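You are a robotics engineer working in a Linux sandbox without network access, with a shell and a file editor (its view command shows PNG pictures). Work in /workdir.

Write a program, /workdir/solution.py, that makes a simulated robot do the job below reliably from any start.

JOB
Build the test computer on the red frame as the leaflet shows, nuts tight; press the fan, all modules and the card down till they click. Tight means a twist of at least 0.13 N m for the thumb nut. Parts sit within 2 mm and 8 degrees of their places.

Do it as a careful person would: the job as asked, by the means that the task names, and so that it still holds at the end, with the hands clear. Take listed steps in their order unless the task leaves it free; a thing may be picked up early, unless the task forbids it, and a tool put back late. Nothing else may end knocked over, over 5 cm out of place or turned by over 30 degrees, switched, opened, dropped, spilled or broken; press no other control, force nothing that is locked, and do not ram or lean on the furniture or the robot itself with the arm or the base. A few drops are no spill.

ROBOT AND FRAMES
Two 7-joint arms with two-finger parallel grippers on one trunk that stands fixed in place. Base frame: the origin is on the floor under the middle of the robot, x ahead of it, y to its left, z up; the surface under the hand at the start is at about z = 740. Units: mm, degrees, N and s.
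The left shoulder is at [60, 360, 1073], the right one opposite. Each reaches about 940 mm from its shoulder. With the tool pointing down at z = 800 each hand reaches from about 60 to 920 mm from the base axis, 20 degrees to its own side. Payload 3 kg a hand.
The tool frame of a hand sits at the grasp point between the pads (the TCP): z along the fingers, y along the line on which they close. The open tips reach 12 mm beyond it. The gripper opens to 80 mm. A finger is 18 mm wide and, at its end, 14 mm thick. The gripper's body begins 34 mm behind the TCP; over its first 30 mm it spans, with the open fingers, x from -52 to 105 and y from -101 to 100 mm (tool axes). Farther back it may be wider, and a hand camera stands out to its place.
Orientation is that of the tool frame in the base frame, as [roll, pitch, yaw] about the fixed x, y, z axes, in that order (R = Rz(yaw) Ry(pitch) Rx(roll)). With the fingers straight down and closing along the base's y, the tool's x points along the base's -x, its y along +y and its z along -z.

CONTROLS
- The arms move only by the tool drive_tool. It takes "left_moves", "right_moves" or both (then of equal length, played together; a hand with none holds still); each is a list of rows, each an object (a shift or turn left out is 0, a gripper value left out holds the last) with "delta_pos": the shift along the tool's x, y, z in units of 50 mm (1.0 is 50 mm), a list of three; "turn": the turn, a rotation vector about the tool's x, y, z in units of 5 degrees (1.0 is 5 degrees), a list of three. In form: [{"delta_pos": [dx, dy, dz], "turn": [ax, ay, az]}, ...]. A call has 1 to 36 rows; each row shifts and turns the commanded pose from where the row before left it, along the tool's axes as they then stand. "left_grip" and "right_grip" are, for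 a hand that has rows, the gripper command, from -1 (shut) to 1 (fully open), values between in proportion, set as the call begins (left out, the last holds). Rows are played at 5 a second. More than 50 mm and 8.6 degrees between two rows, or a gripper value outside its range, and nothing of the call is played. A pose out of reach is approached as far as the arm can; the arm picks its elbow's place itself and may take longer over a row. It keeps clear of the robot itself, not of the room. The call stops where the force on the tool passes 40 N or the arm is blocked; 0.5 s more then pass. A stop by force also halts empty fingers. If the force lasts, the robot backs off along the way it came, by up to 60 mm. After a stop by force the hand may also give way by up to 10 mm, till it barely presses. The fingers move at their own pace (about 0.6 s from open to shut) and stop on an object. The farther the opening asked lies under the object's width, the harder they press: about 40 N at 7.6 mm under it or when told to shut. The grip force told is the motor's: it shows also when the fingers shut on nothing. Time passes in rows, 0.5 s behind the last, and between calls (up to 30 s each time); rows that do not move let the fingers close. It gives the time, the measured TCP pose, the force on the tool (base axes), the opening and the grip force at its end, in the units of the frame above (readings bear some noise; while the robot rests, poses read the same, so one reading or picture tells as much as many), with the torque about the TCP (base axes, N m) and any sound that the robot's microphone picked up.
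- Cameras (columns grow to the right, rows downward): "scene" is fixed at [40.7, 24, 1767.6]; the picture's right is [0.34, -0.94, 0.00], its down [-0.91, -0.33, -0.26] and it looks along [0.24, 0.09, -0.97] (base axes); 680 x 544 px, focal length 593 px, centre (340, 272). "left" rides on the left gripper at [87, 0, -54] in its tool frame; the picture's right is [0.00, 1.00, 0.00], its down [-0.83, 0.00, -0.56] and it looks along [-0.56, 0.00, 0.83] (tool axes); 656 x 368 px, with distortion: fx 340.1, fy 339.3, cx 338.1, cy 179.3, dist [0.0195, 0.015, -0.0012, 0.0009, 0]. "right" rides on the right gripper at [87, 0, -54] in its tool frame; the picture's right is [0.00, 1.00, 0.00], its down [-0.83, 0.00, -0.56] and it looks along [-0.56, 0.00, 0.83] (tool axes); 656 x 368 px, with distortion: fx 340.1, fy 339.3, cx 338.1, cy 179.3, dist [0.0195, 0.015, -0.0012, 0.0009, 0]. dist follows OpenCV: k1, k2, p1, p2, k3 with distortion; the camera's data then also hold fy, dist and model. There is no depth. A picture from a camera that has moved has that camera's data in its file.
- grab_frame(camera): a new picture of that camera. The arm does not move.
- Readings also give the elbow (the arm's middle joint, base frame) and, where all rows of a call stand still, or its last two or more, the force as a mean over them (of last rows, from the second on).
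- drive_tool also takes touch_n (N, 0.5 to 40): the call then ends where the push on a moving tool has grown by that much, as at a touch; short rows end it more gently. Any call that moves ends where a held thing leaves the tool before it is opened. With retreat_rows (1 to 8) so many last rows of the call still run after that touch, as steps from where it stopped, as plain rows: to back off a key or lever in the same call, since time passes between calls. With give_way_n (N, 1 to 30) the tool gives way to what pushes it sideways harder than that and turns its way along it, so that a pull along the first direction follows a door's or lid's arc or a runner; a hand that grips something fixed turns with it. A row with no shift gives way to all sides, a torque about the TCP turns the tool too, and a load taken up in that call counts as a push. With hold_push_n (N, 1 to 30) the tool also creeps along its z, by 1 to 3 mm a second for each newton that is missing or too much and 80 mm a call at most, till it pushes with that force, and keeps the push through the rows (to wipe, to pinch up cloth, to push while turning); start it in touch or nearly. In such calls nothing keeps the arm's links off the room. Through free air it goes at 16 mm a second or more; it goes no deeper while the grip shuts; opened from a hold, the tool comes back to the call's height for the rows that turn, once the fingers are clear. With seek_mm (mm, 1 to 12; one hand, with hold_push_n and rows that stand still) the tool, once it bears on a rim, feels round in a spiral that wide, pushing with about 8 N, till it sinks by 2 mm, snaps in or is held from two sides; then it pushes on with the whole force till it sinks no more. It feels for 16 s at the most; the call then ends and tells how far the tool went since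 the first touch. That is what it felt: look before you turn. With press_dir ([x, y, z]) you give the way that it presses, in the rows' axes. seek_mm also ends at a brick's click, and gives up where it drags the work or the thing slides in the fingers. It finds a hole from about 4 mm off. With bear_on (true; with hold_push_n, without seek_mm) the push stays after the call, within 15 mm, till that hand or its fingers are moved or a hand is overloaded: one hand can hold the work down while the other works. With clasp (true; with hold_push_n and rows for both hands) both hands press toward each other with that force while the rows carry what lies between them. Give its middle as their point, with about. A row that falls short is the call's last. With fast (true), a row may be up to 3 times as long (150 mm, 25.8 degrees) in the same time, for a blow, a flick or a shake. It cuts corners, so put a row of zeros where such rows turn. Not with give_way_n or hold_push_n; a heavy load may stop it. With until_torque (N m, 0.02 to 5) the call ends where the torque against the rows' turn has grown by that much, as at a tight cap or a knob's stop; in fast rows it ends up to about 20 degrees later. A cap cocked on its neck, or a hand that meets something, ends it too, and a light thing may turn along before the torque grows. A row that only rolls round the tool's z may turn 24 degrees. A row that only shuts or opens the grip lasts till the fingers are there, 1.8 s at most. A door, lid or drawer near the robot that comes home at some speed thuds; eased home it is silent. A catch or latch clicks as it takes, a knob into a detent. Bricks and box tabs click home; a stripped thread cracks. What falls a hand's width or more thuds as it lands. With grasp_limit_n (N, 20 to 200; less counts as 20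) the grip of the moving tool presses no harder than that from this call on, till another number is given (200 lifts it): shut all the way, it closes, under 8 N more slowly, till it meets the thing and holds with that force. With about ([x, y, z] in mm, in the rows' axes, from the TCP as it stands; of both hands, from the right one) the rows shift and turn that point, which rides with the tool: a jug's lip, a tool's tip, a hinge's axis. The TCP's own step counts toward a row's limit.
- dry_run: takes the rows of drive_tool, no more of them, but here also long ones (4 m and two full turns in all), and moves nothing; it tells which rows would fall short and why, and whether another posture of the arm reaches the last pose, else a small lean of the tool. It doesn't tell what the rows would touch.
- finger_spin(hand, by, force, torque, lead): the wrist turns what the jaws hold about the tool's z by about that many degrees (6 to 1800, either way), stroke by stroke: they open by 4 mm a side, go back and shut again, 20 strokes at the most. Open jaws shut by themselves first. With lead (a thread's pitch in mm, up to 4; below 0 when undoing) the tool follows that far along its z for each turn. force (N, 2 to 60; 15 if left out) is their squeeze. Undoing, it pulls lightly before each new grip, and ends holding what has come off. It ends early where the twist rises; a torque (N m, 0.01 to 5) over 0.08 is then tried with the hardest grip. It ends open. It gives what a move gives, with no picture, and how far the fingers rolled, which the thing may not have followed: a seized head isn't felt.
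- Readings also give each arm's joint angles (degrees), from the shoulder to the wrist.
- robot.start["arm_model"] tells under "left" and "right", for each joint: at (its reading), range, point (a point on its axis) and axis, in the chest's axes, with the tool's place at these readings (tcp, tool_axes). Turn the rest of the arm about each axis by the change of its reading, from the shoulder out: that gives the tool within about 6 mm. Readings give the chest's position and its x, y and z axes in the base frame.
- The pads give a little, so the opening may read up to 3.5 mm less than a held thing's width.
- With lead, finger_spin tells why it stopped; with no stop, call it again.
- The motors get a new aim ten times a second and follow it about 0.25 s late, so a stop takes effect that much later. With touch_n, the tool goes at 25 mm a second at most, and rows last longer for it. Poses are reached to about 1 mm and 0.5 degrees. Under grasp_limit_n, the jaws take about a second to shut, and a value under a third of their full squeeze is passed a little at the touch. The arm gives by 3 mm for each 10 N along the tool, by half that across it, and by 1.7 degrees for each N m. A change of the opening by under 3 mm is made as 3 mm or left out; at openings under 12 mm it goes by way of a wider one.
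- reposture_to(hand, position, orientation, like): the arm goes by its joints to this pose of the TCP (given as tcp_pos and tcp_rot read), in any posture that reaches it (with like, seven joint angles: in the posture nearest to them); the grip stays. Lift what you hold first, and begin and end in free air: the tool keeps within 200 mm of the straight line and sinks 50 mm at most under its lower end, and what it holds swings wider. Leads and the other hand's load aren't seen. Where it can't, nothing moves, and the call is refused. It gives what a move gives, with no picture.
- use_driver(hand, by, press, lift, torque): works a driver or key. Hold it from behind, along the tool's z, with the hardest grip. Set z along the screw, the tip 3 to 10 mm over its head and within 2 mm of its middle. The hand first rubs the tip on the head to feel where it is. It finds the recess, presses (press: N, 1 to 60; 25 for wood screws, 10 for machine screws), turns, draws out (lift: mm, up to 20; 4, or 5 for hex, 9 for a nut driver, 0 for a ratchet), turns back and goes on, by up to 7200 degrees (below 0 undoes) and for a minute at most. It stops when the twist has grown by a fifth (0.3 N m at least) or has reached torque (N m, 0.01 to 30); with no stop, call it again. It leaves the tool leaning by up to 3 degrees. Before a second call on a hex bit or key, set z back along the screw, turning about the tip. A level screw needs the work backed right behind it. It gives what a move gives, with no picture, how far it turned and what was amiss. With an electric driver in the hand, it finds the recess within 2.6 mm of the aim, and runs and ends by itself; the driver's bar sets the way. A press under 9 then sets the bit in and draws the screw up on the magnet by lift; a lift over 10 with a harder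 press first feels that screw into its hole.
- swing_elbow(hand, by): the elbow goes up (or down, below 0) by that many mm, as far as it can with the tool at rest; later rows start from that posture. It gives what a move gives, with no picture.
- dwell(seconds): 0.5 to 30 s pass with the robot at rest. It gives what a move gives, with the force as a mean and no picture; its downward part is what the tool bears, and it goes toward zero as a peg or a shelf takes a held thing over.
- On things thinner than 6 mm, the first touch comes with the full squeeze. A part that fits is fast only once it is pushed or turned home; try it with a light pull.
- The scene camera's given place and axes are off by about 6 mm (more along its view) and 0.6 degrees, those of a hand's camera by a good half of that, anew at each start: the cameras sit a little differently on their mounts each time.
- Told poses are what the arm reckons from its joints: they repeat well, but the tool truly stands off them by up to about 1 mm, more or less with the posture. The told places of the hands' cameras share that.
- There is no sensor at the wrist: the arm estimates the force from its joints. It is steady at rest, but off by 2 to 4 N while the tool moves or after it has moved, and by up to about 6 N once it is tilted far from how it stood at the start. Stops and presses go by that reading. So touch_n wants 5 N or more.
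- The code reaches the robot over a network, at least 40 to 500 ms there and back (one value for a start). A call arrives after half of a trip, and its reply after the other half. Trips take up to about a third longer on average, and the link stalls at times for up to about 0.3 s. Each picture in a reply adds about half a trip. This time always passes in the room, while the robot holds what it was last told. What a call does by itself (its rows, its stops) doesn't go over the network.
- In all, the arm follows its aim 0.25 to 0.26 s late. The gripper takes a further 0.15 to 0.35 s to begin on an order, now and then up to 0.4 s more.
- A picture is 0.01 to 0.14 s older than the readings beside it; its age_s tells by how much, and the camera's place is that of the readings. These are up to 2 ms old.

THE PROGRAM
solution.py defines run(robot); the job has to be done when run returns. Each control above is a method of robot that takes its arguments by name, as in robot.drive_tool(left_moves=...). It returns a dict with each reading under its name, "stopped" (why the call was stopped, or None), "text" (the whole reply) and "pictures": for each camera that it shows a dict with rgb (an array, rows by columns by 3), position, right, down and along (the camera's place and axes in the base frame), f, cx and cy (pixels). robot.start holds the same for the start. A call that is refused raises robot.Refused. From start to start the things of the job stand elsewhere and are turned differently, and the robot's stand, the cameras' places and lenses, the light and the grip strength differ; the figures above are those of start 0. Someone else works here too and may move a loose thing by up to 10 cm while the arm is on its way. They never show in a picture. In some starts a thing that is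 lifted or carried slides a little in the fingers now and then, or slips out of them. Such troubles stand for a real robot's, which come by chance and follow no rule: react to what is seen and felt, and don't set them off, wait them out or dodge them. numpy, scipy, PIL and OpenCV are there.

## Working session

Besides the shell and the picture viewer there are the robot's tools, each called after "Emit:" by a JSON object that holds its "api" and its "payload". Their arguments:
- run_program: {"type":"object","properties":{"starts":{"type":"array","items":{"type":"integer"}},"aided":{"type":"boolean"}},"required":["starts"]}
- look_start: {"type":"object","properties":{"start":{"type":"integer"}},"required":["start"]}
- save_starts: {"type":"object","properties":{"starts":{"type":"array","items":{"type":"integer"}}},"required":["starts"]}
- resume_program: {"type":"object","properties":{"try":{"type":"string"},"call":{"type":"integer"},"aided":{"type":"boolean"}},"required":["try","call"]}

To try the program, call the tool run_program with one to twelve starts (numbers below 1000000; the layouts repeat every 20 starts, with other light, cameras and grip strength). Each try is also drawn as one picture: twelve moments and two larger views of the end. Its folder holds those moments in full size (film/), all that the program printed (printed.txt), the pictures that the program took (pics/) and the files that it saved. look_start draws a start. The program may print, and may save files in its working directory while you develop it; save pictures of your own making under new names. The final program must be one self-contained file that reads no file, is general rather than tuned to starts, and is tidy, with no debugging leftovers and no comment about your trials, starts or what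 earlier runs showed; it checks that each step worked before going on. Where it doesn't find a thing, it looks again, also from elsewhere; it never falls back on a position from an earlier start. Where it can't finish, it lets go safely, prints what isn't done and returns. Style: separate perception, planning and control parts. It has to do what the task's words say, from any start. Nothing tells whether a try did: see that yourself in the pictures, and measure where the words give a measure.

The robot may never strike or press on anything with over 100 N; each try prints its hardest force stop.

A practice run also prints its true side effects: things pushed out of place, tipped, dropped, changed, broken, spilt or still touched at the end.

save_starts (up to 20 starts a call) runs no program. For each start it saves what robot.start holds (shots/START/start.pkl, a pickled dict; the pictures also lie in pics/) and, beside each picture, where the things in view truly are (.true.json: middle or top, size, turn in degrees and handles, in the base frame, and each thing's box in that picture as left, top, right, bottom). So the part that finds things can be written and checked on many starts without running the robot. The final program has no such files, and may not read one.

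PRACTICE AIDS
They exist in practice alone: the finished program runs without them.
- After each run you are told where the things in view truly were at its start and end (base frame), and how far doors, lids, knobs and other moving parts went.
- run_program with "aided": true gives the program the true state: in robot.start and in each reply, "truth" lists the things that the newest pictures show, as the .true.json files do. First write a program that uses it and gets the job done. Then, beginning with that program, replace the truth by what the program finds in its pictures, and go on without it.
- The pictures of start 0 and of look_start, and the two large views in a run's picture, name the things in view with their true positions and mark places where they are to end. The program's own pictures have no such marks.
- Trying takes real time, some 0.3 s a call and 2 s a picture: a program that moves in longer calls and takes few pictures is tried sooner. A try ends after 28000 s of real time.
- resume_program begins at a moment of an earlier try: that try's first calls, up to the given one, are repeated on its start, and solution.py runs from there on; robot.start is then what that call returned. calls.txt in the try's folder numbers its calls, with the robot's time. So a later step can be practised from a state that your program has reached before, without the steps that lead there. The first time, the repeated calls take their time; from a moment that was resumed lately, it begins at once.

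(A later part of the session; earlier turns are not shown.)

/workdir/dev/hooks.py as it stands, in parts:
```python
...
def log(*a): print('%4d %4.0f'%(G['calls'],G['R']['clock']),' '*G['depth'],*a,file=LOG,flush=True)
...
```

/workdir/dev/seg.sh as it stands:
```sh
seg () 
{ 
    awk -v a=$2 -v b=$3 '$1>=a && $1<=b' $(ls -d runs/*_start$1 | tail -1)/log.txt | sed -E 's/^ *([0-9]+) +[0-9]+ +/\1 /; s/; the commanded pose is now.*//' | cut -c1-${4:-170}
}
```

```bash
cd /workdir; . dev/seg.sh; seg 501 1085 1102 200; echo; seg 504 1845 1875 200; grep -n "TABLE\b" src/*.py | head; cat dev/x_drop.py
```

```text
1086 === step 16 card real 4955
1086 take card [ 364.4 -194.7  745.3] t80 left cost 16.0 lean 32 open 29  handover
1090 reloc card 0.63 [ 0.1  0.7  0.9 -1.   1.  -0.1] t81 
1092 reloc card 0.58 [ 0.2  0.  -0.5  0.3 -0.6  0. ] t80 
1097 closed gap 14.6 [-0.3  0.4 -0.1] F [-0.3  1.9 -0.1]
1100 ! drive_tool ['heard: thud, thud, thud']
1101 DROPPED lift card from [ 365. -194.  863.] []
1101 TROUBLE Lost the card is no longer in the hand

1846 reloc card 0.61 [-0.1  0.4 -0.3 -1.   0.3 -1.4] t76 
1848 reloc card 0.56 [ 0.2  0.1 -0.4  0.7  0.2  0.2] t76 
1852 closed gap 14.7 [ 0.4  0.2 -0.6] F [-1.1 -0.2  0.1]
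1856 ! drive_tool ['heard: thud, thud']
1857 DROPPED swing card from [ 413. -101.  900.] []
1857 TROUBLE Lost the card is no longer in the hand
1858 ! reposture_to ['heard: thud']
1864 stock - [] + card(560,25 t63 s27) n 18
1864 truth card []
1871 stock - ['card'] +  n 17
1871 truth card []
src/25_parts.py:60:TABLE = np.array([(-520, -238), (438, 220)])  # the part of the table where things may lie
src/36_strays.py:19:        telling = shot.inside(pixels) & (what[..., 0] <= len(scene.bodies)) & ((ground > TABLE[0]) & (ground < TABLE[1])).all(-1)
src/57_sliding.py:47:            free &= ((ground > TABLE[0] + 40) & (ground < TABLE[1] - 40)).all(1)
# dev test of the recovery: lets go of each kind once on its way, and goes on to the next step where that fails
DROP=dict(done=set(),rng=None,kind=None)
KINDS=globals().get('KINDS') or list(KIT);LIFT=globals().get('LIFT',0.2)
def true_of(kind): return [(np.round(x['centre']).astype(int).tolist(),x['tilt'],x['yaw']) for x in G['R'].get('truth') or [] if NAMES.get(x['name']) is kind]
@around_(Pilot,'travel')
def _(f,s,arm,goal,gap=None):
    if DROP['rng'] is None: DROP['rng']=np.random.default_rng(int(abs(G['R']['clock'])*1000)+int(time.time()))
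    rng=DROP['rng'];step=G.get('step')
    if arm.held and arm.held.kind in KINDS and step not in DROP['done']:
        DROP['done'].add(step)
        if rng.uniform()>{SPACERS:0.05,NUTS:0.08,BOARDS:0.15,MEMORIES:0.6}.get(step.kind,0.5): return f(s,arm,goal,gap)
        N=s.navigator;a=N.perch(arm,arm.pose)
        if rng.uniform()<LIFT: mode='lift';arm.move(nudged(arm.pose,difference(a,arm.pose)*rng.uniform(0,1)))
        else:
            mode='swing';arm.move(a);b=N.perch(arm,goal);m=raised(nudged(a,difference(b,a)*rng.uniform(0.05,0.95)),rng.uniform(0,30))
            if N.strain(arm,m)<np.inf: s.swing(arm,m)
        h=arm.held;DROP['kind']=h.kind;w=arm.gap;arm.held=None
        arm.drive([{}]*4,gap=max(w+8,13));arm.held=h;arm.look()
        log('DROPPED',mode,nm(h),'from',apply(arm.pose,h.middle).round(),true_of(h.kind));arm.lose()
    return f(s,arm,goal,gap)
@around_(GL,'take_stock')
def _(f,shots,scene,held,wanted=None):
    f(shots,scene,held,wanted)
    if DROP['kind']: log('truth',nm(Part(DROP['kind'],np.eye(4))),true_of(DROP['kind']))
@around_(Builder,'advance')
def _(f,s,step,attempt):
    if attempt>=9 or G.get('nosight',0)>=2: raise Trouble('given up')
    try: return f(s,step,attempt)
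    except Trouble as t:
        G['nosight']=G.get('nosight',0)+('in sight' in str(t));raise
@around_(Builder,'do')
def _(f,s,step):
    G['nosight']=0;DROP['kind']=None;c=G['calls']
    try:
        f(s,step)
        if DROP['kind']: log('RECOVERED',step.kind.name,G['calls']-c)
    except Trouble as t:
        log('NOT RECOVERED',step.kind.name,t)
        if step.kind in (BOARDS,SPACERS): raise SystemExit
        for arm in s.arms:
            if arm.held:
                try: s.handler.put_back(arm)
                except Trouble: arm.let_go(40)
        s.fitter.placed=None
        if not any(p.kind is step.kind for p in s.scene.loose): KIT[step.kind]-=1
        if step.kind is SINKS: SKIP.append(12)
```

```bash
cd /workdir; cat src/36_strays.py src/65_survey.py
```

```text
# ----------------------------------------------------------------------------
# Perception, third part: finding a part that has fallen, whatever its pose
# ----------------------------------------------------------------------------

class Clues:
    """What a shot says for or against each material at half its resolution, beyond what the scene accounts for."""

    def __init__(self, shot, scene):
        self.shot, self.focal, self.half = shot, shot.focal[0] / 2, shot.size // 8 * 2
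        u, v = np.meshgrid(*[np.arange(-half, half) / self.focal for half in self.half])
        self.rays = np.stack([u, v, np.ones_like(u)], -1) @ shot.pose[:3, :3].T
        pixels = shot.project(shot.eye + 100 * self.rays)
        tints = tint(shot.colours(pixels))
        bodies = [scene.mat, *scene.bodies, scene.leaflet, *shot.riders]
        self.depth, what = (np.reshape(values, (*self.half[::-1], -1)).repeat(2, 0).repeat(2, 1)
                            for values in first_hit(bodies, shot.eye, self.rays[::2, ::2].reshape(-1, 3)))
        self.points = shot.eye + self.rays * np.minimum(self.depth, 1e4)
        ground = apply(inverse(scene.mat.pose), self.points)[..., :2]
        telling = shot.inside(pixels) & (what[..., 0] <= len(scene.bodies)) & ((ground > TABLE[0]) & (ground < TABLE[1])).all(-1)
        likes, explained = [likeness(tints, material) for material in MATERIAL_NAMES], np.zeros(u.shape)
        for on_mat, material in itertools.product((False, True), range(len(likes))):
            where, like = ((what[..., 0] == 0) == on_mat) & (what[..., 3] == material), likes[material]
            if on_mat and (where & telling).any():
                like = self.like_ground(tints, np.median(tints[where & telling], 0))
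            explained = np.maximum(explained, like * cv2.dilate(where.astype(np.uint8), np.ones((3, 3), np.uint8)))
        self.gains = ((np.array(likes) - explained - 0.1) * telling).astype(np.float32)
        self.gains[:, [0, -1]] = self.gains[:, :, [0, -1]] = 0

    @staticmethod
    def like_ground(tints, usual):
        """How well tints suit the mat or the table, which may be in the shade but are not much brighter."""
        light = np.log(tints[..., 2] / usual[2] + 0.01)
        off = (((tints - usual)[..., :2] / 0.12) ** 2).sum(-1) + (np.maximum(light - 0.12, 0) / 0.15) ** 2
        return (1 - np.clip(-light - 0.15, 0, 0.5)) / (1 + off)

    def support(self, points, normals, materials):
        """How much the shot gains from each of many poses of a part, given by the points of its skin."""
        local = apply(inverse(self.shot.pose), points)
        facing = np.maximum(-(normals * unit(points - self.shot.eye)).sum(-1), 0)
        cells = local[..., :2] * self.focal / np.maximum(local[..., 2:], 1) + self.half + 0.5
        u, v = np.moveaxis(np.clip(cells, 0, 2 * self.half - 1).astype(int), -1, 0)
        materials = np.where((materials == WHITE) & (normals[..., 2] > 0.7), LIT, materials)
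        return 4 * (facing * self.gains[materials, v, u] * (local[..., 2] < self.depth[v, u, 0] + 5)).mean(-1)


class Dragnet:
    """Tries thousands of poses of a fallen part wherever the shots show something new, and improves the best."""

    def __init__(self, shots, scene):
        self.scene, self.kind, self.clues = scene, scene.stray.kind, [Clues(shot, scene) for shot in shots]
        self.random = np.random.default_rng(0)
        self.corner = scene.mat.pose[:2, 3] - (300, 600)
        grid = np.stack(np.meshgrid(np.arange(0, 600, 2.5), np.arange(0, 1200, 2.5), indexing="ij"), -1)
        heights, materials = (values.reshape(grid.shape[:2]) for values in
                              scene.heights(grid.reshape(-1, 2) + self.corner, [scene.mat, *scene.bodies]))
        self.floor = cv2.erode(np.where(materials == HOLE, np.minimum(heights, FRAME_TOP - 10), heights), np.ones((2, 2)))
        self.ground = cv2.dilate(heights, np.ones((3, 3)))

    def over(self, heights, points):
        """How high points lie over a map of heights."""
        cells = np.clip(((points[..., :2] - self.corner) / 2.5 + 0.5).astype(int), 0, np.array(heights.shape) - 1)
        return points[..., 2] - heights[cells[..., 0], cells[..., 1]]

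    def worth(self, turns, middles):
        """How well the shots bear poses out, less what it counts against them to cut into things or to hover."""
        points, normals, materials = self.kind.shape.skin
        points, normals = points @ turns.transpose(0, 2, 1) + middles[:, None], normals @ turns.transpose(0, 2, 1)
        return (sum(clues.support(points, normals, materials) for clues in self.clues) / len(self.clues)
                - np.clip(-self.over(self.floor, points) / 3 - 0.3, 0, 1).mean(1)
                - np.clip(self.over(self.ground, points).min(1) - 2, 0, 30) / 30)

    def cast(self, count):
        """Random turns and middles, each with a point of the part's skin where a shot has that material to spare."""
        points, _, materials = self.kind.shape.skin
        stances = self.random.choice([stance[:3, :3] for stance, _ in self.kind.stances], count)
        tilts = self.random.normal(size=(count, 3)) * (1, 1, 0) * self.random.choice([0, 10, 25, 70], (count, 1))
        turns = (Rotation.from_euler("z", self.random.uniform(0, 360, (count, 1)), degrees=True)
                 * Rotation.from_rotvec(tilts, degrees=True)).as_matrix() @ stances
        middles, anchors = np.zeros((count, 3)), self.random.integers(len(points), size=count)
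        for (number, clues), material in itertools.product(enumerate(self.clues), np.unique(materials)):
            rows = np.flatnonzero((np.arange(count) % len(self.clues) == number) & (materials[anchors] == material))
            odds = (np.maximum(cv2.blur(clues.gains[material], (2, 2)), 0.01) ** 3 * self.scene.nearness(clues.points)).ravel()
            cells = self.random.choice(len(odds), len(rows), p=odds / odds.sum())
            rays, cloud = clues.rays.reshape(-1, 3)[cells], points @ turns[rows].transpose(0, 2, 1)
            middle = clues.points.reshape(-1, 3)[cells] - cloud[np.arange(len(rows)), anchors[rows]]
            for _ in range(2):
                rise = -np.quantile(self.over(self.floor, cloud + middle[:, None]), 0.03, axis=1, keepdims=True)
                middle += rays * rise / np.minimum(rays[:, 2:], -0.3)
            middles[rows] = middle
        return turns, middles

    def catch(self):
        """The likeliest poses, each unlike the others."""
        (turns, middles), shape = self.cast(6000), self.kind.shape
        worth = self.worth(turns, middles)
        for kept, rounds, stride in ((400, 4, 0.16), (120, 8, 0.1), (40, 16, 0.05), (10, 24, 0.025)):
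            order = np.argsort(-worth * self.scene.nearness(middles) ** 0.2)
            sorts = np.c_[middles / (4 + shape.radius / 4), 2 * turns[:, 2], 2 * np.abs(turns[:, :2] @ self.kind.along)]
            best = order[np.sort(np.unique(np.round(sorts[order]), axis=0, return_index=True)[1])[:kept]]
            turns, middles, worth, kept = turns[best], middles[best], worth[best], len(best)
            for _ in range(rounds):
                steps = self.random.normal(size=(5 * kept, 6)) * stride * (self.random.random((5 * kept, 6)) < 0.5)
                tried = (Rotation.from_rotvec(steps[:, 3:]).as_matrix() @ turns.repeat(5, 0),
                         middles.repeat(5, 0) + steps[:, :3] * (10 + shape.radius / 2))
                values = self.worth(*tried)
                rows = values.reshape(kept, 5).argmax(1) + 5 * np.arange(kept)
                better = values[rows] > worth
                turns[better], middles[better], worth[better] = (new[rows[better]] for new in (*tried, values))
        poses = np.tile(np.eye(4), (len(worth), 1, 1))
        poses[:, :3, :3], poses[:, :3, 3] = turns, middles - turns @ shape.bounds.mean(0)
        return poses[worth > 0]

    def find(self):
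        """Parts at the likeliest poses, fitted to the edges in the shots and scored by them."""
        found, others = [], self.scene.bodies
        for pose in self.catch():
            part = Part(self.kind, pose)
            near = best_shots([clues.shot for clues in self.clues], part.middle, 0.6 * part.shape.radius, 3)
            if near and not (self.kind is BOARDS and part.tilt > 60):
                fit(part, near, np.array([4, 4, 4, 8, 8, 8]), others, (12, 6, 4, 3, 2))
                part.score = evidence(part, near, others)
                found.append(part)
        return found


def named_as_before(part, before, shots):
    """Of the poses in which a part looks the same, that which is nearest to the one it had; print tells the drive's top."""
    if part.kind is CELLS:
        return spun_like(part, before)
    pose = part.pose
    if part.kind is DRIVES:
        bands = [apply(pose, [(0, y, z) for y in range(-34, 35) for z in range(low, low + 6)]) for low in (53, 11)]
        top, bottom = (sum(shot.colours(shot.project(band)[None]).mean() for shot in shots) for band in bands)
        if part.tilt > 135 or part.tilt > 45 and bottom > top:
            pose = pose @ shift(z=70) @ turn("y", 180)
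    return min((pose @ twin for twin in yaws(part.kind.stances[0][1])),
               key=lambda pose: np.linalg.norm(difference(pose, before)[3:]))
# ----------------------------------------------------------------------------
# Control, second part: looking round
# ----------------------------------------------------------------------------

class Surveyor:
    def __init__(self, pilot):
        self.pilot, self.navigator = pilot, pilot.navigator
        self.scene, self.arms = self.navigator.scene, self.navigator.arms

    @property
    def held(self):
        return [arm.held for arm in self.arms if arm.held]

    def views(self, arm, *views):
        """Shots of targets, each given with a distance and perhaps a pitch and a yaw, as far as the arm can take them."""
        shots = []
        for view in views:
            tool = self.navigator.viewpoint(arm, *view)
            if tool is not None:
                self.pilot.go(arm, tool, None if arm.held or arm.gap > WIDEST - 1 else WIDEST)
                shots.append(arm.look())
                if arm.held:
                    shots[-1].riders.append(Body(arm.held.shape, shots[-1].tool @ arm.held.pose))
        return shots

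    def nearest_arm(self, point):
        return min(self.arms, key=lambda arm: np.linalg.norm(point - arm.kinematics.shoulder)
                   + 120 * arm.parked + 200 * bool(arm.held))

    def seek(self, finder, targets):
        """What a finder makes out from high up over one of the targets, and the shot of it."""
        for target in targets:
            for shot in self.views(self.nearest_arm(target), (target, 460)):
                found = finder(shot)
                if found is not None:
                    return found, shot
        raise Trouble("the red frame was not found")

    def mat_views(self, side, yaw=0):
        """Views that cover the left (-1) or the right (1) half of the mat and the table round it."""
        return [(apply(self.scene.mat.pose, (28 + side * x, y, -10)), 330, 34, yaw)
                for x, y in ((0, -30 - 80 * side), (270, -115), (270, 45))]

    def survey(self):
        """Finds the frame, calibrates both hand cameras on it, and finds the parts."""
        targets = np.array([(x, y, 740.0) for x in (520, 400, 640) for y in (30, -150, 250)])
        frame, high = self.seek(find_frame, targets)
        self.scene.lay_out(frame)
        shots = []
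        for arm in sorted(self.arms, key=lambda arm: arm.parked):
            own = [high] if high.lens is arm.lens else []
            own += self.views(arm, (apply(frame.pose, (28, 0, 0)), 240, 10, 80 * arm.inward), *self.mat_views(arm.inward))
            balance_colours(arm.lens, own, self.scene.mat)
            if min(calibrate(arm.lens, own, frame)) < SEEN:
                raise Trouble(f"the {arm.side} camera could not be calibrated")
            shots += own
        self.scene.lay_out(frame)
        self.scene.leaflet.shape = leaflet_room(TopView(shots, self.scene).leaflet_feet())
        self.take_stock(shots)

    def take_stock(self, shots, wanted=None):
        if shots:
            take_stock(shots, self.scene, self.held, wanted)

    def look_round(self, point, distance):
        """Shots of a point from two sides."""
        arm = self.nearest_arm(point)
        return self.views(arm, (point, distance), (point, distance, 20, 80 * arm.inward))

    def weakest(self, kind):
        """The loose part of a kind that is least sure to be there."""
        return min((part for part in self.scene.loose if part.kind is kind), key=lambda part: part.score, default=None)

    def sure_of(self, kind):
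        weakest = self.weakest(kind)
        return self.scene.missing(kind, self.held) <= 0 and (weakest is None or weakest.score > SURE)

    def retrace(self, lost):
        """Seeks a lost part where it may have come to rest, and looks from near by at what only seems to be it."""
        self.scene.stray, kind = lost.part, lost.part.kind
        for point in lost.points:
            shots, checked = self.look_round(np.r_[point[:2], FRAME_TOP], 270), []
            self.take_stock(shots, kind)
            while len(checked) < 3 and self.scene.missing(kind, self.held) <= 0:
                part = self.weakest(kind)
                if part is None or part.score > SURE + 0.08:
                    return
                if any(np.linalg.norm(part.middle - place) < 25 for place in checked):
                    part.score += 0.1
                    break
                checked.append(part.middle)
                shots += self.look_round(part.middle, 120 + kind.shape.radius)
                self.take_stock(shots, kind)
            if self.sure_of(kind):
                return
        if self.scene.missing(kind, self.held) > 0:
            self.search(kind, 0)

    def search(self, kind, yaw):
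        """Looks over the whole table till there is no doubt about the parts of a kind."""
        shots = []
        for arm in sorted(self.arms, key=lambda arm: arm.parked):
            shots += self.views(arm, *self.mat_views(arm.inward, arm.inward * yaw))
            self.take_stock(shots, kind)
            if self.sure_of(kind):
                return

    def find_computer(self):
        """Finds the frame again when it is not where it was."""
        before = self.scene.landmark
        finder = find_frame if before is self.scene.frame else lambda shot: find_board(shot, before)
        found, _ = self.seek(finder, [apply(before.pose, (x, y, 0)) for x, y in ((20, 0), (-60, -50), (100, -50))])
        self.scene.move_computer(found.pose @ inverse(before.pose), None)
```

```bash
cd /workdir; . dev/seg.sh; seg 500 325 520 130 | grep -v "^[0-9]* stock - \[\] +  n" | head -90
```

```text
326 reloc cell 0.47 [-0.4  0.2 -0.1 -0.2  0.1 -0.1] t0 TRUE[-0.2  0.   0.3] t2 y0.0
330 closed gap 1.9 [ 0.3 -0.1  0.1] F [-1.5 -0.1 -1.9]
335 DROPPED swing cell from [401.   6. 884.] [([401, 7, 758], 2, -43.0)]
335 TROUBLE Lost the clock cell is no longer in the hand
340 stock - [] + cell(425,132 t3 s27) n 18
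340 truth cell [([401, 7, 758], 2, -43.0)]
347 stock - ['cell'] +  n 17
347 truth cell [([401, 7, 758], 2, -43.0)]
354 stock - [] + cell(417,-172 t0 s42) n 18
354 truth cell [([401, 7, 758], 2, -43.0)]
360 stock - ['cell'] + cell(416,-174 t0 s34) n 18
360 truth cell [([401, 7, 758], 2, -43.0)]
368 stock - ['cell'] + cell(417,-171 t2 s59) n 18
368 truth cell [([401, 7, 758], 2, -43.0)]
368 take cell [ 417.3 -171.1  757.5] t2 right cost 5.1 lean 22 open 16  
371 reloc cell 0.07 [-0.9 -3.5  1.   2.  -0.1 -0.3] t0 TRUE[-15.4 181.9  -0.5] t2 y-43.0
371 TROUBLE Lost the clock cell is not where it was seen
377 stock - [] + cell(415,-172 t0 s42) n 18
377 truth cell [([401, 7, 758], 2, -43.0)]
383 stock - ['cell'] + cell(418,-172 t1 s32) n 18
383 truth cell [([401, 7, 758], 2, -43.0)]
392 stock - ['cell'] + cell(417,-171 t2 s51) n 18
392 truth cell [([401, 7, 758], 2, -43.0)]
392 take cell [ 417.6 -171.2  758.4] t2 left cost 5.8 lean 22 open 16  
396 reloc cell 0.05 [-1.5 -3.7 -0.6  3.1 -0.  -0.1] t0 TRUE[-15.2 182.4   0.2] t2 y-43.0
396 TROUBLE Lost the clock cell is not where it was seen
402 stock - [] + cell(417,-174 t0 s35) n 18
402 truth cell [([401, 7, 758], 2, -43.0)]
408 stock - ['cell'] + cell(415,-174 t0 s38) n 18
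408 truth cell [([401, 7, 758], 2, -43.0)]
417 stock - ['cell'] + cell(416,-171 t2 s35) n 18
417 truth cell [([401, 7, 758], 2, -43.0)]
427 stock - ['cell'] + cell(416,-171 t2 s35) n 18
427 truth cell [([401, 7, 758], 2, -43.0)]
427 take cell [ 416.8 -171.7  757.8] t2 left cost 9.9 lean 22 open 16  
430 reloc cell 0.05 [-0.4 -3.3  0.   2.  -0.1  0.1] t0 TRUE[-15.4 182.3   0.1] t2 y-43.0
430 TROUBLE Lost the clock cell is not where it was seen
436 stock - [] + cell(383,-209 t97 s31) n 18
436 truth cell [([401, 7, 758], 2, -43.0)]
439 stock - ['cell'] + cell(415,-174 t0 s31) n 18
439 truth cell [([401, 7, 758], 2, -43.0)]
447 stock - ['cell'] + cell(417,-174 t0 s37) n 18
447 truth cell [([401, 7, 758], 2, -43.0)]
454 stock - ['cell'] + cell(383,-211 t113 s34) n 18
454 truth cell [([401, 7, 758], 2, -43.0)]
462 stock - ['cell'] + cell(384,-211 t131 s32) n 18
462 truth cell [([401, 7, 758], 2, -43.0)]
462 SLIDE cell [ 384.7 -211.1  746. ] sl42 left way [15.6 -9.   0. ] tool [10.1  5.2 19.2] lean 21 TRUE[ 16.3 218.1  12. ] t2 y-43
466 touch_down 1 [ 395.2 -205.8  773.5 -125.2 -124.7  -33.5]  -> [ 395.  -206.3  761.6 -125.2 -124.6  -33.5] F[-1.1  0.  -1.1] gap
468 slid [ 1.2 -1.3 45.7]
468 TROUBLE Lost the clock cell has been slid aside
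474 stock - [] + cell(627,-272 t0 s40) n 18
474 truth cell [([401, 7, 758], 2, -43.0)]
474 stock - ['cell'] + cell(627,-272 t0 s40) n 18
474 truth cell [([401, 7, 758], 2, -43.0)]
474 take cell [ 627.7 -272.8  749.7] t0 right cost 4.5 lean 30 open 16  
477 reloc cell 0.32 [ 6.6  0.4 -0.3  0.5 -0.   0.2] t1 TRUE[-233.2  279.5    8.7] t2 y-43.0
477 take cell [ 634.2 -272.5  749.3] t1 right cost 6.9 lean 30 open 16  
479 reloc cell 0.57 [ 2.4 -0.1 -0.4 -0.4  0.  -0.8] t1 TRUE[-235.6  279.5    9.1] t2 y-43.0
479 take cell [ 636.6 -272.5  748.9] t1 right cost 9.8 lean 30 open 16  
481 reloc cell 0.04 [-2.2  0.2  0.7  1.   0.   4.3] t2 TRUE[-233.4  279.4    8.4] t2 y-43.0
481 TROUBLE Lost the clock cell is not where it was seen
488 stock - [] + cell(550,-193 t1 s36) n 18
488 truth cell [([401, 7, 758], 2, -43.0)]
488 stock - ['cell'] + cell(550,-193 t1 s36) n 18
488 truth cell [([401, 7, 758], 2, -43.0)]
494 stock - ['cell'] + cell(463,265 t0 s29) n 18
494 truth cell [([401, 7, 758], 2, -43.0)]
502 stock - ['cell'] + cell(383,-210 t110 s27) n 18
502 truth cell [([401, 7, 758], 2, -43.0)]
502 SLIDE cell [ 383.  -210.6  743.3] sl20 left way [34.8 -9.3  0. ] tool [13.2  2.5 18.2] lean 33 TRUE[ 18.  217.6  14.7] t2 y-43
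506 touch_down 1 [ 396.1 -208.   769.5  -97.2 -126.9  -43.3]  -> [ 396.7 -208.9  758.1  -97.2 -126.9  -43.3] F[ 0.4 -0.9 -0.8] gap
508 slid [ 6.9 -3.9 45.5]
508 TROUBLE Lost the clock cell has been slid aside
514 stock - [] + cell(349,-272 t1 s45) n 18
514 truth cell [([401, 7, 758], 2, -43.0)]
514 stock - ['cell'] + cell(349,-272 t1 s45) n 18
514 truth cell [([401, 7, 758], 2, -43.0)]
514 NOT RECOVERED clock cell given up
514 === step 11 heat sink real 3349
514 take sink [281.7 352.8 763.2] t0 left cost 7.3 lean 23 open 63  
518 reloc sink 0.66 [-0.3  0.1  0.3 -0.1  0.5 -0.2] t1 TRUE[-0.6  0.1 -0.5] t0 y-19.0
520 reloc sink 0.60 [ 0.   0.  -0.1  0.1 -0.1  0.1] t1 TRUE[-0.6  0.  -0.3] t0 y-19.0
```

```bash
cd /workdir; . dev/seg.sh; seg 503 535 610 130 | head -50; echo; seg 519 265 330 130 | head -40
```

```text
536 closed gap 2.0 [-0.3  0.1  0.4] F [-0.5 -0.2  0.7]
540 ! drive_tool ['heard: thud']
541 DROPPED swing cell from [389.  67. 889.] [([490, -5, 760], 90, 98.0)]
541 TROUBLE Lost the clock cell is no longer in the hand
546 stock - [] + cell(489,-4 t90 s66) n 18
546 truth cell [([490, -5, 760], 90, 98.0)]
546 take cell [489.1  -4.7 759.3] t90 left cost 19.4 lean 0 open 33  handover
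549 reloc cell 0.62 [ 0.5 -0.3  0.   0.   0.   0. ] t90 TRUE[ 0.3 -0.   0.7] t90 y98.0
551 reloc cell 0.45 [ 0.1  0.2 -0.  -0.  -0.   0. ] t89 TRUE[ 0.2 -0.2  0.7] t90 y98.0
554 closed gap 18.5 [0.2 0.5 0.2] F [-0.7  3.   5.7]
558 SEEK 0.57 0.05 [-9.6  0.   3.9 -0.   6.7 -0. ]
558 held 0.57 [-10.9   0.1   3.7  -0.1   8.5  -0. ] [-7.7  0.1 14.9]  [134]
570 closed gap 0.0 [ -0.5 -18.9  14.4] F [ 0.  -2.   0.7]
570 TROUBLE Lost the clock cell was missed by the fingers
571 SEEK 0.66 0.05 [-1.2 -0.   2.3  0.  -4.8 -0. ]
571 held 0.66 [-1.3 -0.   2.4  0.  -4.8  0. ] [-9.1  0.  17.2]  [134]
578 stock - [] +  n 18
578 truth cell [([337, 620, 1019], 90, 98.0)]
578 EXAMINE firm True
578 examined False True False
582 held 0.66 [-0.  -0.  -0.1 -0.   0.   0. ] [-9.1  0.  17.2]  [94]
589 take cell [490.4  -5.5 759.3] t90 left cost 19.4 lean 0 open 33  handover
592 reloc cell 0.19 [-12.6  -9.   -1.6 -47.8  76.4 -11.9] t0 TRUE[-0.5  3.1  0.3] t11 y90.0
592 take cell [485.5  -8.1 767.7] t0 left cost 5.3 lean 15 open 16  
596 reloc cell 0.19 [ -2.2  -0.4  -1.8  -0.3   0.7 -10. ] t0 TRUE[1.5 3.4 2.1] t11 y90.0
596 take cell [483.5  -8.4 765.9] t0 right cost 8.6 lean 22 open 16  
601 reloc cell 0.24 [-8.5  2.7  2.9  0.5 -0.4 84.7] t0 TRUE[10.2  0.7 -0.8] t11 y90.0
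601 take cell [474.8  -5.7 768.8] t0 right cost 6.2 lean 15 open 16  
605 reloc cell 0.48 [-12.6   3.8  -1.   -0.2  -0.  -11.1] t0 TRUE[22.8 -3.1  0.2] t11 y90.0
605 take cell [462.2  -1.9 767.8] t0 right cost 7.7 lean 0 open 16  
607 reloc cell 0.59 [ 6.3  0.4 13.2  0.5  0.   4. ] t0 TRUE[ 16.4  -3.4 -13. ] t11 y90.0
607 NOT RECOVERED clock cell given up
607 === step 11 heat sink real 3760
607 take sink [230.4 320.1 764.1] t8 left cost 12.4 lean 36 open 63 rest 

268 SEEK 0.55 0.05 [0. 0. 0. 0. 0. 0.]
268 held 0.55 [ 0.1 -0.1  0.4  0.   1.8 -0. ] [-0.1 -0.1 11.3]  
268 base board 0.70 [ 0.3 -0.3  0.3 -0.2] total [ 0.9 -2.   0.7  0.5]
270 SEEK 0.58 0.05 [0. 0. 0. 0. 0. 0.]
270 held 0.58 [-0.1  0.   0.1  0.1  0.1 -0. ] [-0.2 -0.1 11.4]  
270 base board 0.53 [ 0.2 -0.2  0.   0. ] total [ 1.1 -2.2  0.8  0.5]
272 touch_down 1 left 5.9 (0.2 0.1|0.2 -0.2 -0.36)  -> left -0.6 (0.2 -0.1|0.4 -0.4 -0.29) F[-3.3  0.9 11.2] gap 36.2
277 base board 0.71 [-1.   0.3 -0.3  0.1] total [ 0.1 -1.9  0.5  0.6]
277 sits True 0.74 [ 0.3 -1.2 -0.3] t3.6 TRUE[ 0.   0.4 -0.2] t0 y-89.0
277 === step 10 clock cell real 970
277 take cell [ 465.7 -374.5  756.9] t0 right cost 7.9 lean 22 open 16  
282 reloc cell 0.70 [-0.1 -0.3  0.8  0.   0.5 -0.2] t0 TRUE[ 0.3 -0.2  0.3] t2 y0.0
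284 reloc cell 0.49 [-0.3 -0.1  0.3 -0.2 -0.4  0.6] t0 TRUE[ 0.6 -0.2  0. ] t2 y0.0
286 closed gap 1.9 [-0.   0.1  0.2] F [ 2.  -1.6  2. ]
289 ! reposture_to ['stopped (right hand): the held thing left the tool
289 TROUBLE Lost the clock cell is no longer in the hand
295 stock - [] + cell(464,-372 t0 s67) n 18
295 take cell [ 464.2 -372.9  757.9] t0 right cost 6.7 lean 22 open 16  
298 reloc cell 0.03 [ 0.9 -1.5  0.1  0.2  0.  -0.1] t0 
298 TROUBLE Lost the clock cell is not where it was seen
304 stock - [] + cell(464,-371 t0 s51) n 18
310 stock - ['cell'] + cell(465,-371 t1 s43) n 18
310 take cell [ 465.1 -371.8  756. ] t1 right cost 11.9 lean 22 open 16  
314 reloc cell 0.08 [ 0.3 -3.2  2.5  0.7 -0.   0.1] t0 TRUE[  81.5 -173.8   -8.5] t102 y112.0
314 TROUBLE Lost the clock cell is not where it was seen
315 TROUBLE in recovery the right arm found no way
322 stock - [] + cell(621,-111 t2 s36) n 18
330 stock - ['cell'] + cell(464,-377 t0 s31) n 18
330 take cell [ 464.7 -377.8  758.6] t0 right cost 15.4 lean 22 open 16  
```

```bash
cd /workdir; cat src/35_finding.py
```

```text
# ----------------------------------------------------------------------------
# Perception, second part: finding the frame and the parts
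# ----------------------------------------------------------------------------

SEEN = 0.3  # the agreement from which a thing counts as seen
SURE = 0.5  # and that from which no better match is sought


def patches(tints, colour, bridge):
    """The outlines of a colour's patches; those less than bridge pixels apart count as one."""
    mask = (likeness(tints, colour) > 0.5).astype(np.uint8)
    mask = cv2.morphologyEx(mask, cv2.MORPH_CLOSE, np.ones((bridge, bridge), np.uint8))
    return cv2.findContours(mask, cv2.RETR_EXTERNAL, cv2.CHAIN_APPROX_NONE)[0]


def oblongs(shot, colour, height, bridge=1):
    """The oblongs round a colour's patches, taken to lie at a height: middle, sides, and the yaw of the first side."""
    for outline in patches(tint(shot.raw), colour, bridge):
        rays = shot.rays(outline[:, 0])
        yield cv2.minAreaRect((shot.eye + rays * (height - shot.eye[2]) / rays[:, 2:])[:, :2].astype(np.float32))


def find_frame(shot):
    """The frame, if the shot shows it as a red oblong."""
    guesses = []
    for middle, sides, angle in oblongs(shot, "red", FRAME_TOP):
        if 210 < max(sides) < 360 and 160 < min(sides) < 280:
            for yaw, off in itertools.product(angle + 90 * (sides[1] > sides[0]) + np.array([0, 180]),
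                                              {0, round((max(sides) - 250) / 2), round((250 - max(sides)) / 2)}):
                frame = Body(FRAME, shift(*middle, FRAME_TOP) @ turn("z", yaw) @ shift(off - 28))
                guesses.append((fit(frame, [shot], np.array([8, 8, 3, 0, 0, 3]), reaches=(14, 4, 2)), frame))
    score, frame = max(guesses, key=lambda guess: guess[0], default=(0, None))
    return frame if score > 0.45 else None


def find_board(shot, before):
    """The board on the frame, which hides most of that, if the shot shows it as a blue square or near where it was."""
    poses, height, yaw = [before.pose], before.pose[2, 3], bearing(before.pose[:3, 0])
    poses += [placed(turn("z", wrapped(angle - yaw, 90)) @ before.pose, (*middle, height))
              for middle, sides, angle in oblongs(shot, "blue", height, 9) if 120 < min(sides) and max(sides) < 230]
    boards = [Body(BOARD, pose) for pose in poses]
    scores = [fit(board, [shot], np.array([10, 10, 0.3, 0, 0, 3]), reaches=(16, 6, 3, 2)) for board in boards]
    return boards[int(np.argmax(scores))] if max(scores) > SEEN else None


def balance_colours(lens, shots, mat):
    """Sets a camera's colour balance so that the mat is grey."""
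    points = apply(mat.pose, [(x, y, -10) for x in range(-300, 360, 6) for y in range(-180, -100, 6)])
    colours = [shot.colours(shot.project(points)[None, shot.shows(points)])[0]
               for shot in shots if shot.shows(points).any()]
    lens.balance = lens.balance * 0.45 / np.median(np.concatenate(colours), 0)


class Scene:
    """Where everything is believed to be."""

    def __init__(self):
        self.frame = self.mat = self.holders = self.leaflet = None
        self.loose, self.built = [], []
        self.missed = []  # parts that were not there at a closer look
        self.stray = None  # the part that went missing last, as it was last known
        self.dragged = set()  # the kinds of part that have come along with the board

    def lay_out(self, frame):
        self.frame = frame
        self.mat, self.holders = Body(MAT, frame.pose), Body(HOLDERS, frame.pose)
        self.leaflet = Body(leaflet_room(itertools.repeat(LEAFLET_FOOT)), frame.pose @ LEAFLET_POSE)

    @property
    def bodies(self):
        return [self.frame, self.holders, *self.built, *self.loose]

    def obstacles(self, *left_out):
        return [body for body in (self.mat, self.leaflet, *self.bodies) if body not in (None, *left_out)]

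    def move_computer(self, motion, moved):
        """Lets the frame and all that is built on it follow the one body that was seen to have moved."""
        for body in (self.frame, *self.built, *self.caught):
            if body is not moved:
                body.pose = motion @ body.pose

    def heights(self, points, bodies):
        """How high the bodies reach over and under the points, and their material there."""
        eye = np.r_[points[:, :2].mean(0), 1e6]
        rays = np.c_[points[:, :2], np.full(len(points), FRAME_TOP)] - eye
        depth, what = first_hit(bodies, eye, rays)
        return eye[2] + depth * rays[:, 2], what[:, 3]

    def drop(self, part):
        """How far a part would sink till it rests on the table, the mat or the computer."""
        cloud = part.middle + (part.cloud - part.middle) * (0.5, 0.5, 1)
        return float((cloud[:, 2] - self.heights(cloud, [self.mat, self.frame, *self.built])[0]).min())

    def nearness(self, points):
        """From 1 where the stray part was last known to be to nearly 0 far from there."""
        return 1 / (1 + (np.linalg.norm((points - self.stray.middle)[..., :2], axis=-1) / 90) ** 3)

    def missing(self, kind, held=()):
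        return KIT[kind] - sum(part.kind is kind for part in (*self.loose, *self.built, *held))

    def in_the_way(self, part):
        """Whether a loose part lies on the computer."""
        return int(part.cloud[:, 2].min() > FRAME_TOP - 2 and self.frame.distance(part.cloud).min() < 45
                   and self.stand_of(part) is None)

    def caught_in(self, board):
        """The loose parts that stick in the edge of the board, and so go where that goes."""
        return [part for part in self.loose if board.distance(part.cloud).min() < 0.8
                and np.abs(apply(inverse(board.pose), part.middle)[:2]).max() > BOARD.bounds[1, 0]]

    @property
    def caught(self):
        """The loose parts that have come along with the board and still stick in it."""
        return [part for part in self.caught_in(self.landmark) if part.kind in self.dragged] if self.dragged else []

    def stand_of(self, part):
        """The pose among the holders in which a part stands, if it does."""
        return next((stand for stand in part.kind.stands
                     if np.linalg.norm(difference(part.pose, self.holders.pose @ stand)) < 9), None)

    def free_stand(self, kind):
        stands = [Part(kind, self.holders.pose @ stand) for stand in kind.stands]
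        return min(stands, key=lambda stand: sum(overlap(stand, part) for part in self.loose)).pose

    def upright_at(self, kind, pose):
        """The pose of a part that stands upright where it lay in another."""
        part = Part(kind, shift(*Part(kind, pose).middle - kind.shape.bounds.mean(0)))
        return raised(part.pose, -self.drop(part))

    @property
    def landmark(self):
        """What shows best where the computer is."""
        return next((part for part in self.built if part.kind is BOARDS), self.frame)

    def base(self, step):
        return next((part for part in self.built if part.kind is step.base), self.frame)

    def seat(self, step):
        return self.base(step).pose @ step.seat


class TopView:
    """Shots laid together as if seen from straight above, a millimetre to the cell."""

    def __init__(self, shots, scene):
        x, y = self.x, self.y = np.meshgrid(np.arange(-520, 460.0), np.arange(-244, 220.0))
        self.points = apply(scene.mat.pose, np.stack([x, y, np.full_like(x, -2)], -1))
        coarse = self.points[2::4, 2::4].reshape(-1, 3)
        worth = np.array([shot.worth(coarse) for shot in shots])
        best = np.where(worth.max(0) > 0, worth.argmax(0), -1).reshape(-1, x.shape[1] // 4).repeat(4, 0).repeat(4, 1)
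        self.colours = np.full(self.points.shape, 0.45, np.float32)
        for number, shot in enumerate(shots):
            self.colours[best == number] = shot.colours(shot.project(self.points))[best == number]
        self.scene, self.tints = scene, tint(self.colours)

    def leaflet_feet(self):
        """For each strip behind the mat, the y up to which nothing much but the board is seen to cover the table."""
        hues, x, y = self.tints[..., :2], self.x[0], self.y[:, 0]
        wood = np.median(hues[(y > 128) & (y < 144)][:, (x > -300) & (x < 360)], (0, 1))
        covered = (np.linalg.norm(hues - wood, axis=-1) > 0.5 * np.linalg.norm(wood)).astype(np.uint8)
        for outline in patches(self.tints, "blue", 9):
            if cv2.contourArea(outline) > 3000 and y[outline[:, 0, 1].min()] < LEAFLET_FOOT - 30:
                middle, sides, angle = cv2.minAreaRect(outline)
                cv2.fillConvexPoly(covered, cv2.boxPoints((middle, np.add(sides, 12), angle)).astype(np.int32), 0)
        rows = [(covered[:, (x >= low) & (x < high)].mean(1) > 0.4) & (y >= LEAFLET_FOOT) for low, high in LEAFLET_STRIPS]
        feet = np.pad([y[row].min(initial=y[-1]) for row in rows], 1, "edge")
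        return np.maximum(np.min([feet[:-2], feet[1:-1] - 8, feet[2:]], 0), LEAFLET_FOOT)

    def cue(self, name):
        """From 0 to 1 for each cell, with what the known things account for left out."""
        darkest = self.colours.min(-1)
        if name == "bright":
            cue, materials = np.clip((darkest - 0.3) / 0.6, 0, 1), ("white", "metal", "steel")
        elif name == "dark":
            cue, materials = np.clip((0.4 - self.tints[..., 2]) / 0.2, 0, 1), ("black", "dark", "grey")
        elif name == "hub":
            return self.cue("bright") * np.minimum(2 * cv2.blur(self.cue("dark"), (41, 41)), 1) ** 2
        elif name == "ribbed":
            cue, materials = np.clip(np.abs(darkest - cv2.blur(darkest, (5, 5))) / 0.1, 0, 1), MATERIAL_NAMES
        else:
            cue, materials = likeness(self.tints, name).astype(np.float32) ** 2, (name,)
        heights, expected = self.scene.heights(self.points[2::4, 2::4].reshape(-1, 3), self.scene.obstacles(self.scene.mat))
        known = np.isin(expected, [MATERIAL_NAMES.index(material) for material in (*materials, "hole")])
        known &= heights > FRAME_TOP - 10
        known = cv2.dilate(known.reshape(-1, cue.shape[1] // 4).astype(np.uint8), np.ones((3, 3), np.uint8))
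        return np.where(known.repeat(4, 0).repeat(4, 1), np.minimum(cue, np.median(cue)), cue)

    def spots(self, kind, count):
        """The places that stand out from all sides as this kind of part would, each with its strength."""
        cue, step = self.cue(kind.cue), max(kind.spot // 8, 1)
        cue, spot = cv2.blur(cue, (step, step))[::step, ::step], kind.spot // step
        if step > 1:
            cue = np.minimum(2 * cv2.blur(cue, (3, 3)), 1)
        disc = cv2.getStructuringElement(cv2.MORPH_ELLIPSE, (2 * spot + 1,) * 2).astype(np.float32)
        inner = cv2.filter2D(cue, -1, disc / disc.sum())
        beside = np.sort([np.roll(inner, np.round(2.2 * spot * np.array([np.cos(phase), np.sin(phase)])).astype(int), (0, 1))
                          for phase in np.radians(np.arange(0, 360, 36))], 0)
        response = inner - beside[-4:].mean(0)
        peaks = (response >= cv2.dilate(response, disc.astype(np.uint8))) & (response > 0.04)
        order = np.argsort(-response[peaks])[:count]
        return zip(self.points[::step, ::step][peaks][order], response[peaks][order] / response.max())


def best_shots(shots, point, radius, count=2):
    """The shots that show most of what lies round a point."""
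    ring = point + radius * np.array([(0, 0, 0), (1, 0, 0), (-1, 0, 0), (0, 1, 0), (0, -1, 0)])
    worth = np.array([shot.worth(ring) @ shot.shows(ring) * shot.shows(ring).sum() for shot in shots])
    return [shots[i] for i in np.argsort(-worth)[:count] if worth[i] > 0]


def guesses_at(kind, point, eye, scene):
    """A part at rest in each of its stances and yaws, with its middle on the ray from the eye to a point."""
    guesses, slant = [], (point - eye) / (point - eye)[2]
    for orientation in kind.orientations():
        part = Part(kind, placed(orientation, point - apply(orientation, kind.shape.bounds.mean(0))))
        part.pose = shift(*-scene.drop(part) * slant) @ part.pose
        guesses.append(part)
    return guesses


def best_guess(guesses, shots, others, reach, tries=3):
    """Fits the likeliest guesses, each known to within reach mm, and returns the best with its agreement."""
    shot = shots[0]
    pixels = int(np.clip(reach * shot.focal[0] / np.linalg.norm(guesses[0].middle - shot.eye), 9, 40))
    scores = [Trace(shot, guess, [*others, *shot.riders]).sweep(pixels) for guess in guesses]
    fitted = []
    for i in np.argsort(scores)[::-1][:tries]:
        part = Part(guesses[i].kind, guesses[i].pose)
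        small = part.shape.radius < 20
        freedom = np.array([reach, reach, 2, 3, 3, 10] if small else [reach, reach, 5, 8, 8, 8])
        fit(part, shots[:1], freedom * (1, 1, 0.1, 0.1, 0.1, 1), others, (pixels, 6))
        fitted.append((fit(part, shots, freedom, others, (6, 4, 3, 2)), part))
    return max(fitted, key=lambda entry: entry[0])


def level(part, scene):
    """Puts a processor, a cell or a round part that nearly rests flat exactly so, and tells whether it does.

    A round part is given the spin in which its y axis is level.
    """
    if part.kind in (PROCESSORS, CELLS):
        flat = Part(part.kind, laid_flat(part))
        sinking = scene.drop(flat)
        flat.pose = raised(flat.pose, -sinking)
        unpropped = room(flat.cloud + 6 * UP, scene.obstacles(part)) > 4
        if part.slope > (28 if unpropped else 5) or abs(sinking) > 2.5 + 1.5 * unpropped:
            return False
        part.pose = flat.pose
        return True
    if not part.kind.round:
        return False
    axis = part.upturned[:3, 2]
    tilt = angle_between(axis, UP)
    stance = min((0, 45, 90, 180), key=lambda angle: abs(angle - tilt))
    yaw = turn("z", bearing(axis if 12 < tilt < 168 else part.pose[:3, 1]) - 90 * (not 12 < tilt < 168))
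    flat = Part(part.kind, placed(yaw @ turn("y", stance), part.pose[:3, 3]))
    if abs(tilt - stance) < 12 and abs(scene.drop(flat)) < 3.5:
        part.pose = raised(flat.pose, -scene.drop(flat))
        return True
    part.pose = placed(turn("z", bearing(axis)) @ turn("y", tilt), part.pose[:3, 3])
    return False


def settled(part, scene):
    """The pose into which a part falls that is let go nearly upright, upside down or on its side."""
    axis = part.upturned[:3, 2]
    if scene.stand_of(part) is not None:
        return part.pose
    if abs(axis[2]) > 0.7:
        pose = aligning(axis, UP * axis[2]) @ part.upturned
    else:
        pose = turn("z", bearing(axis)) @ turn("y", 90) if part.kind.round else part.pose
    pose = placed(pose, part.pose[:3, 3])
    return raised(pose, -scene.drop(Part(part.kind, pose)))


def laid_flat(part):
    """The pose into which a part turns about its middle once it has lost what it leans on."""
    flat = part.kind.thin or part.kind is PROCESSORS
    axis = part.face if flat else max(part.pose[:3, :3].T, key=lambda axis: abs(axis[2]))
    return shift(*part.middle) @ aligning(axis, UP if axis[2] > 0 else -UP) @ shift(*-part.middle) @ part.pose


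def overlap(a, b):
    """Whether two bodies take up much the same room."""
    return min(a.distance(b.middle[None])[0], b.distance(a.middle[None])[0]) < 1


def evidence(part, shots, others):
    """How well the shots show a part, each by itself, as they may disagree by a millimetre or two."""
    return np.mean([fit(Part(part.kind, part.pose), [shot], np.array([2, 2, 0.5, 2, 2, 3]), others, (6, 3, 2))
                    for shot in shots])


def accounted_for(part, known):
    """Whether what looks like a part is one that is known already, or something on top of its like."""
    return any(overlap(part, other) or other.kind is part.kind and
               np.linalg.norm((part.middle - other.middle)[:2]) < min(part.shape.radius, 11) + 2 for other in known)


def find_parts(kind, count, shots, view, scene):
    """Up to count parts of a kind that the shots show and that the scene does not hold yet."""
    found, known = [], [*scene.loose, *scene.built]
    strayed = scene.stray is not None and scene.stray.kind is kind
    for stand in kind.stands:
        part = Part(kind, scene.holders.pose @ stand)
        near = best_shots(shots, part.middle, kind.spot, 3)
        if near and not accounted_for(part, known):
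            fit(part, near, np.array([2, 2, 1, 2, 2, 2]), scene.bodies, (5, 3, 2))
            part.score = min((1.15 if strayed else 1.7) * evidence(part, near, scene.bodies), 1)
            found.append(part)
    if strayed or sum(part.score > SEEN + 0.25 for part in found) < count:
        for point, strength in view.spots(kind, 2 * count + 3):
            near = best_shots(shots, point, 0.6 * kind.shape.radius)
            if near:
                part = best_guess(guesses_at(kind, point, near[0].eye, scene), near, scene.bodies, 6 + kind.spot / 4)[1]
                part.score = evidence(part, near, scene.bodies) * (0.7 + 0.3 * strength)
                found.append(part)
    if strayed and not kind.round:
        found += Dragnet(shots, scene).find()
    found = [part for part in found if part.score > (0.6 * SEEN if strayed and kind.thin else SEEN)]
    for part in found:
        part.score *= 0.7 ** sum(other.kind is kind and other.distance(part.cloud).mean() < 1.5 for other in scene.missed)
        part.score *= 0.8 + 0.2 * scene.nearness(part.middle) if strayed else 1
    parts = []
    for part in sorted(found, key=lambda part: -part.score):
        if not accounted_for(part, known + parts):
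            level(part, scene)
            if strayed and not kind.round:
                part.shots = best_shots(shots, part.middle, 0.6 * kind.shape.radius)
                part.pose = named_as_before(part, scene.stray.pose, part.shots)
            parts.append(part)
    return parts[:count]
```

```bash
cd /workdir; python3 - <<'E'
import re
for s in (500,503,504,506,517,519):
    import glob
    d=sorted(glob.glob(f'runs/061_start{s}'))[-1]
    L=[l for l in open(d+'/log.txt') if 'truth cell' in l or ('DROPPED' in l and 'cell' in l)]
    seen=[]
    for l in L:
        m=l.split('cell',1)[1].strip()
        if not seen or seen[-1][1]!=m: seen.append((l.split()[0],m))
    print(s,seen[:6])
E
. dev/seg.sh; seg 504 360 430 130 | grep -v truth | head -30; seg 517 400 470 130 | grep -v truth | head -30
```

```text
500 [('335', 'from [401.   6. 884.] [([401, 7, 758], 2, -43.0)]'), ('340', '[([401, 7, 758], 2, -43.0)]')]
503 [('541', 'from [389.  67. 889.] [([490, -5, 760], 90, 98.0)]'), ('546', '[([490, -5, 760], 90, 98.0)]'), ('578', '[([337, 620, 1019], 90, 98.0)]')]
504 [('367', 'from [546.  45. 907.] [([556, 123, 773], 90, 120.0)]'), ('372', '[([556, 123, 773], 90, 120.0)]'), ('390', '[([556, 90, 768], 122, 159.0)]')]
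506 [('360', 'from [491. -45. 904.] [([723, -151, 742], 90, 174.0)]'), ('365', '[([723, -151, 742], 90, 174.0)]')]
517 [('406', 'from [397. -56. 907.] [([368, 102, 773], 90, -142.0)]'), ('411', '[([368, 102, 773], 90, -142.0)]'), ('433', '[([368, 59, 773], 90, -143.0)]'), ('451', '[([356, 47, 773], 90, -143.0)]'), ('483', '[([337, -620, 1020], 90, 177.0)]'), ('506', '[([262, 49, 750], 90, 177.0)]')]
519 []
362 closed gap 1.8 [ 0.3 -0.1  1.8] F [-0.7  0.   0.5]
366 ! drive_tool ['heard: thud']
367 DROPPED swing cell from [546.  45. 907.] [([556, 123, 773], 90, 120.0)]
367 TROUBLE Lost the clock cell is no longer in the hand
372 stock - [] + cell(555,123 t93 s58) n 18
378 stock - [] +  n 18
378 SLIDE cell [555.3 123.2 771.9] sl7 left way [  0. -42.   0.] tool [ 0.  -5.6 16. ] lean 14 TRUE[ 0.7 -0.2  1.1] t90 y120.0
382 touch_down 1 [ 555.7  117.4  796.6  119.  -119.4   16. ]  -> [ 555.4  117.8  788.6  119.  -119.4   16. ] F[ 0.5 -1.   2.1] gap
384 slid [ -0.  -42.5  45.8]
384 TROUBLE Lost the clock cell has been slid aside
390 stock - [] + cell(564,198 t1 s19) n 18
397 stock - ['cell'] + cell(591,131 t1 s25) n 18
405 stock - ['cell'] + cell(683,140 t84 s19) n 18
411 stock - ['cell'] + cell(563,-175 t0 s16) n 18
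416 stock - [] +  n 18
422 stock - ['cell'] + cell(564,-174 t0 s20) n 18
429 stock - ['cell'] + cell(493,-272 t89 s21) n 18
401 closed gap 1.9 [ 0.5  0.  -0.2] F [ 0.  -0.2 -0.7]
405 ! drive_tool ['heard: thud']
406 DROPPED swing cell from [397. -56. 907.] [([368, 102, 773], 90, -142.0)]
406 TROUBLE Lost the clock cell is no longer in the hand
411 stock - [] + cell(368,101 t90 s56) n 18
415 stock - ['cell'] + cell(368,102 t81 s46) n 18
422 stock - ['cell'] + cell(368,101 t88 s56) n 18
422 SLIDE cell [368.8 101.8 773.3] sl8 right way [  0. -45.   0.] tool [-1.8 -0.  17.5] lean 29 TRUE[-0.8  0.2 -0.3] t90 y-142.0
427 touch_down 1 [ 366.9  102.5  798.8   -0.3 -150.    -0.6]  -> [ 367.6  102.7  789.5   -0.3 -150.    -0.6] F[0.6 0.9 0.4] gap 0.
429 slid [ -0.5 -43.9  45.6]
429 TROUBLE Lost the clock cell has been slid aside
433 stock - [] + cell(367,58 t83 s67) n 18
439 stock - [] +  n 18
439 SLIDE cell [368.   58.7 772.9] sl7 right way [-12.7 -12.7   0. ] tool [ 0.   0.  14.6] lean 0 TRUE[0.  0.3 0.1] t90 y-143.0
443 touch_down 1 [ 368.2   58.5  795.2  -68.6 -166.1   -0. ]  -> [ 368.8   59.1  786.8  -68.6 -166.1   -0.2] F[ 0.9 -0.3 -0.2] gap
445 slid [-12.6 -12.9  46.8]
445 TROUBLE Lost the clock cell has been slid aside
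451 stock - [] + cell(356,46 t90 s68) n 18
451 take cell [356.3  46.7 773.3] t90 right cost 19.6 lean 0 open 33  handover
454 reloc cell 0.41 [-0.2 -0.1  0.  -0.   0.   0. ] t90 TRUE[-0.1  0.4 -0.3] t90 y-143.0
456 reloc cell 0.25 [ 0.2 -0.1  0.  -0.   0.   0. ] t90 TRUE[-0.3  0.5 -0.3] t90 y-143.0
460 closed gap 18.3 [ 0.4 -0.4 -0.4] F [ 1.2  0.1 -1.3]
464 SEEK 0.53 0.05 [-8.6  0.   2.7 -0.   6.7  0. ]
464 held 0.53 [-9.2  0.   2.6 -0.   8.3 -0. ] [-6.1  0.  13.2]  [88]
```

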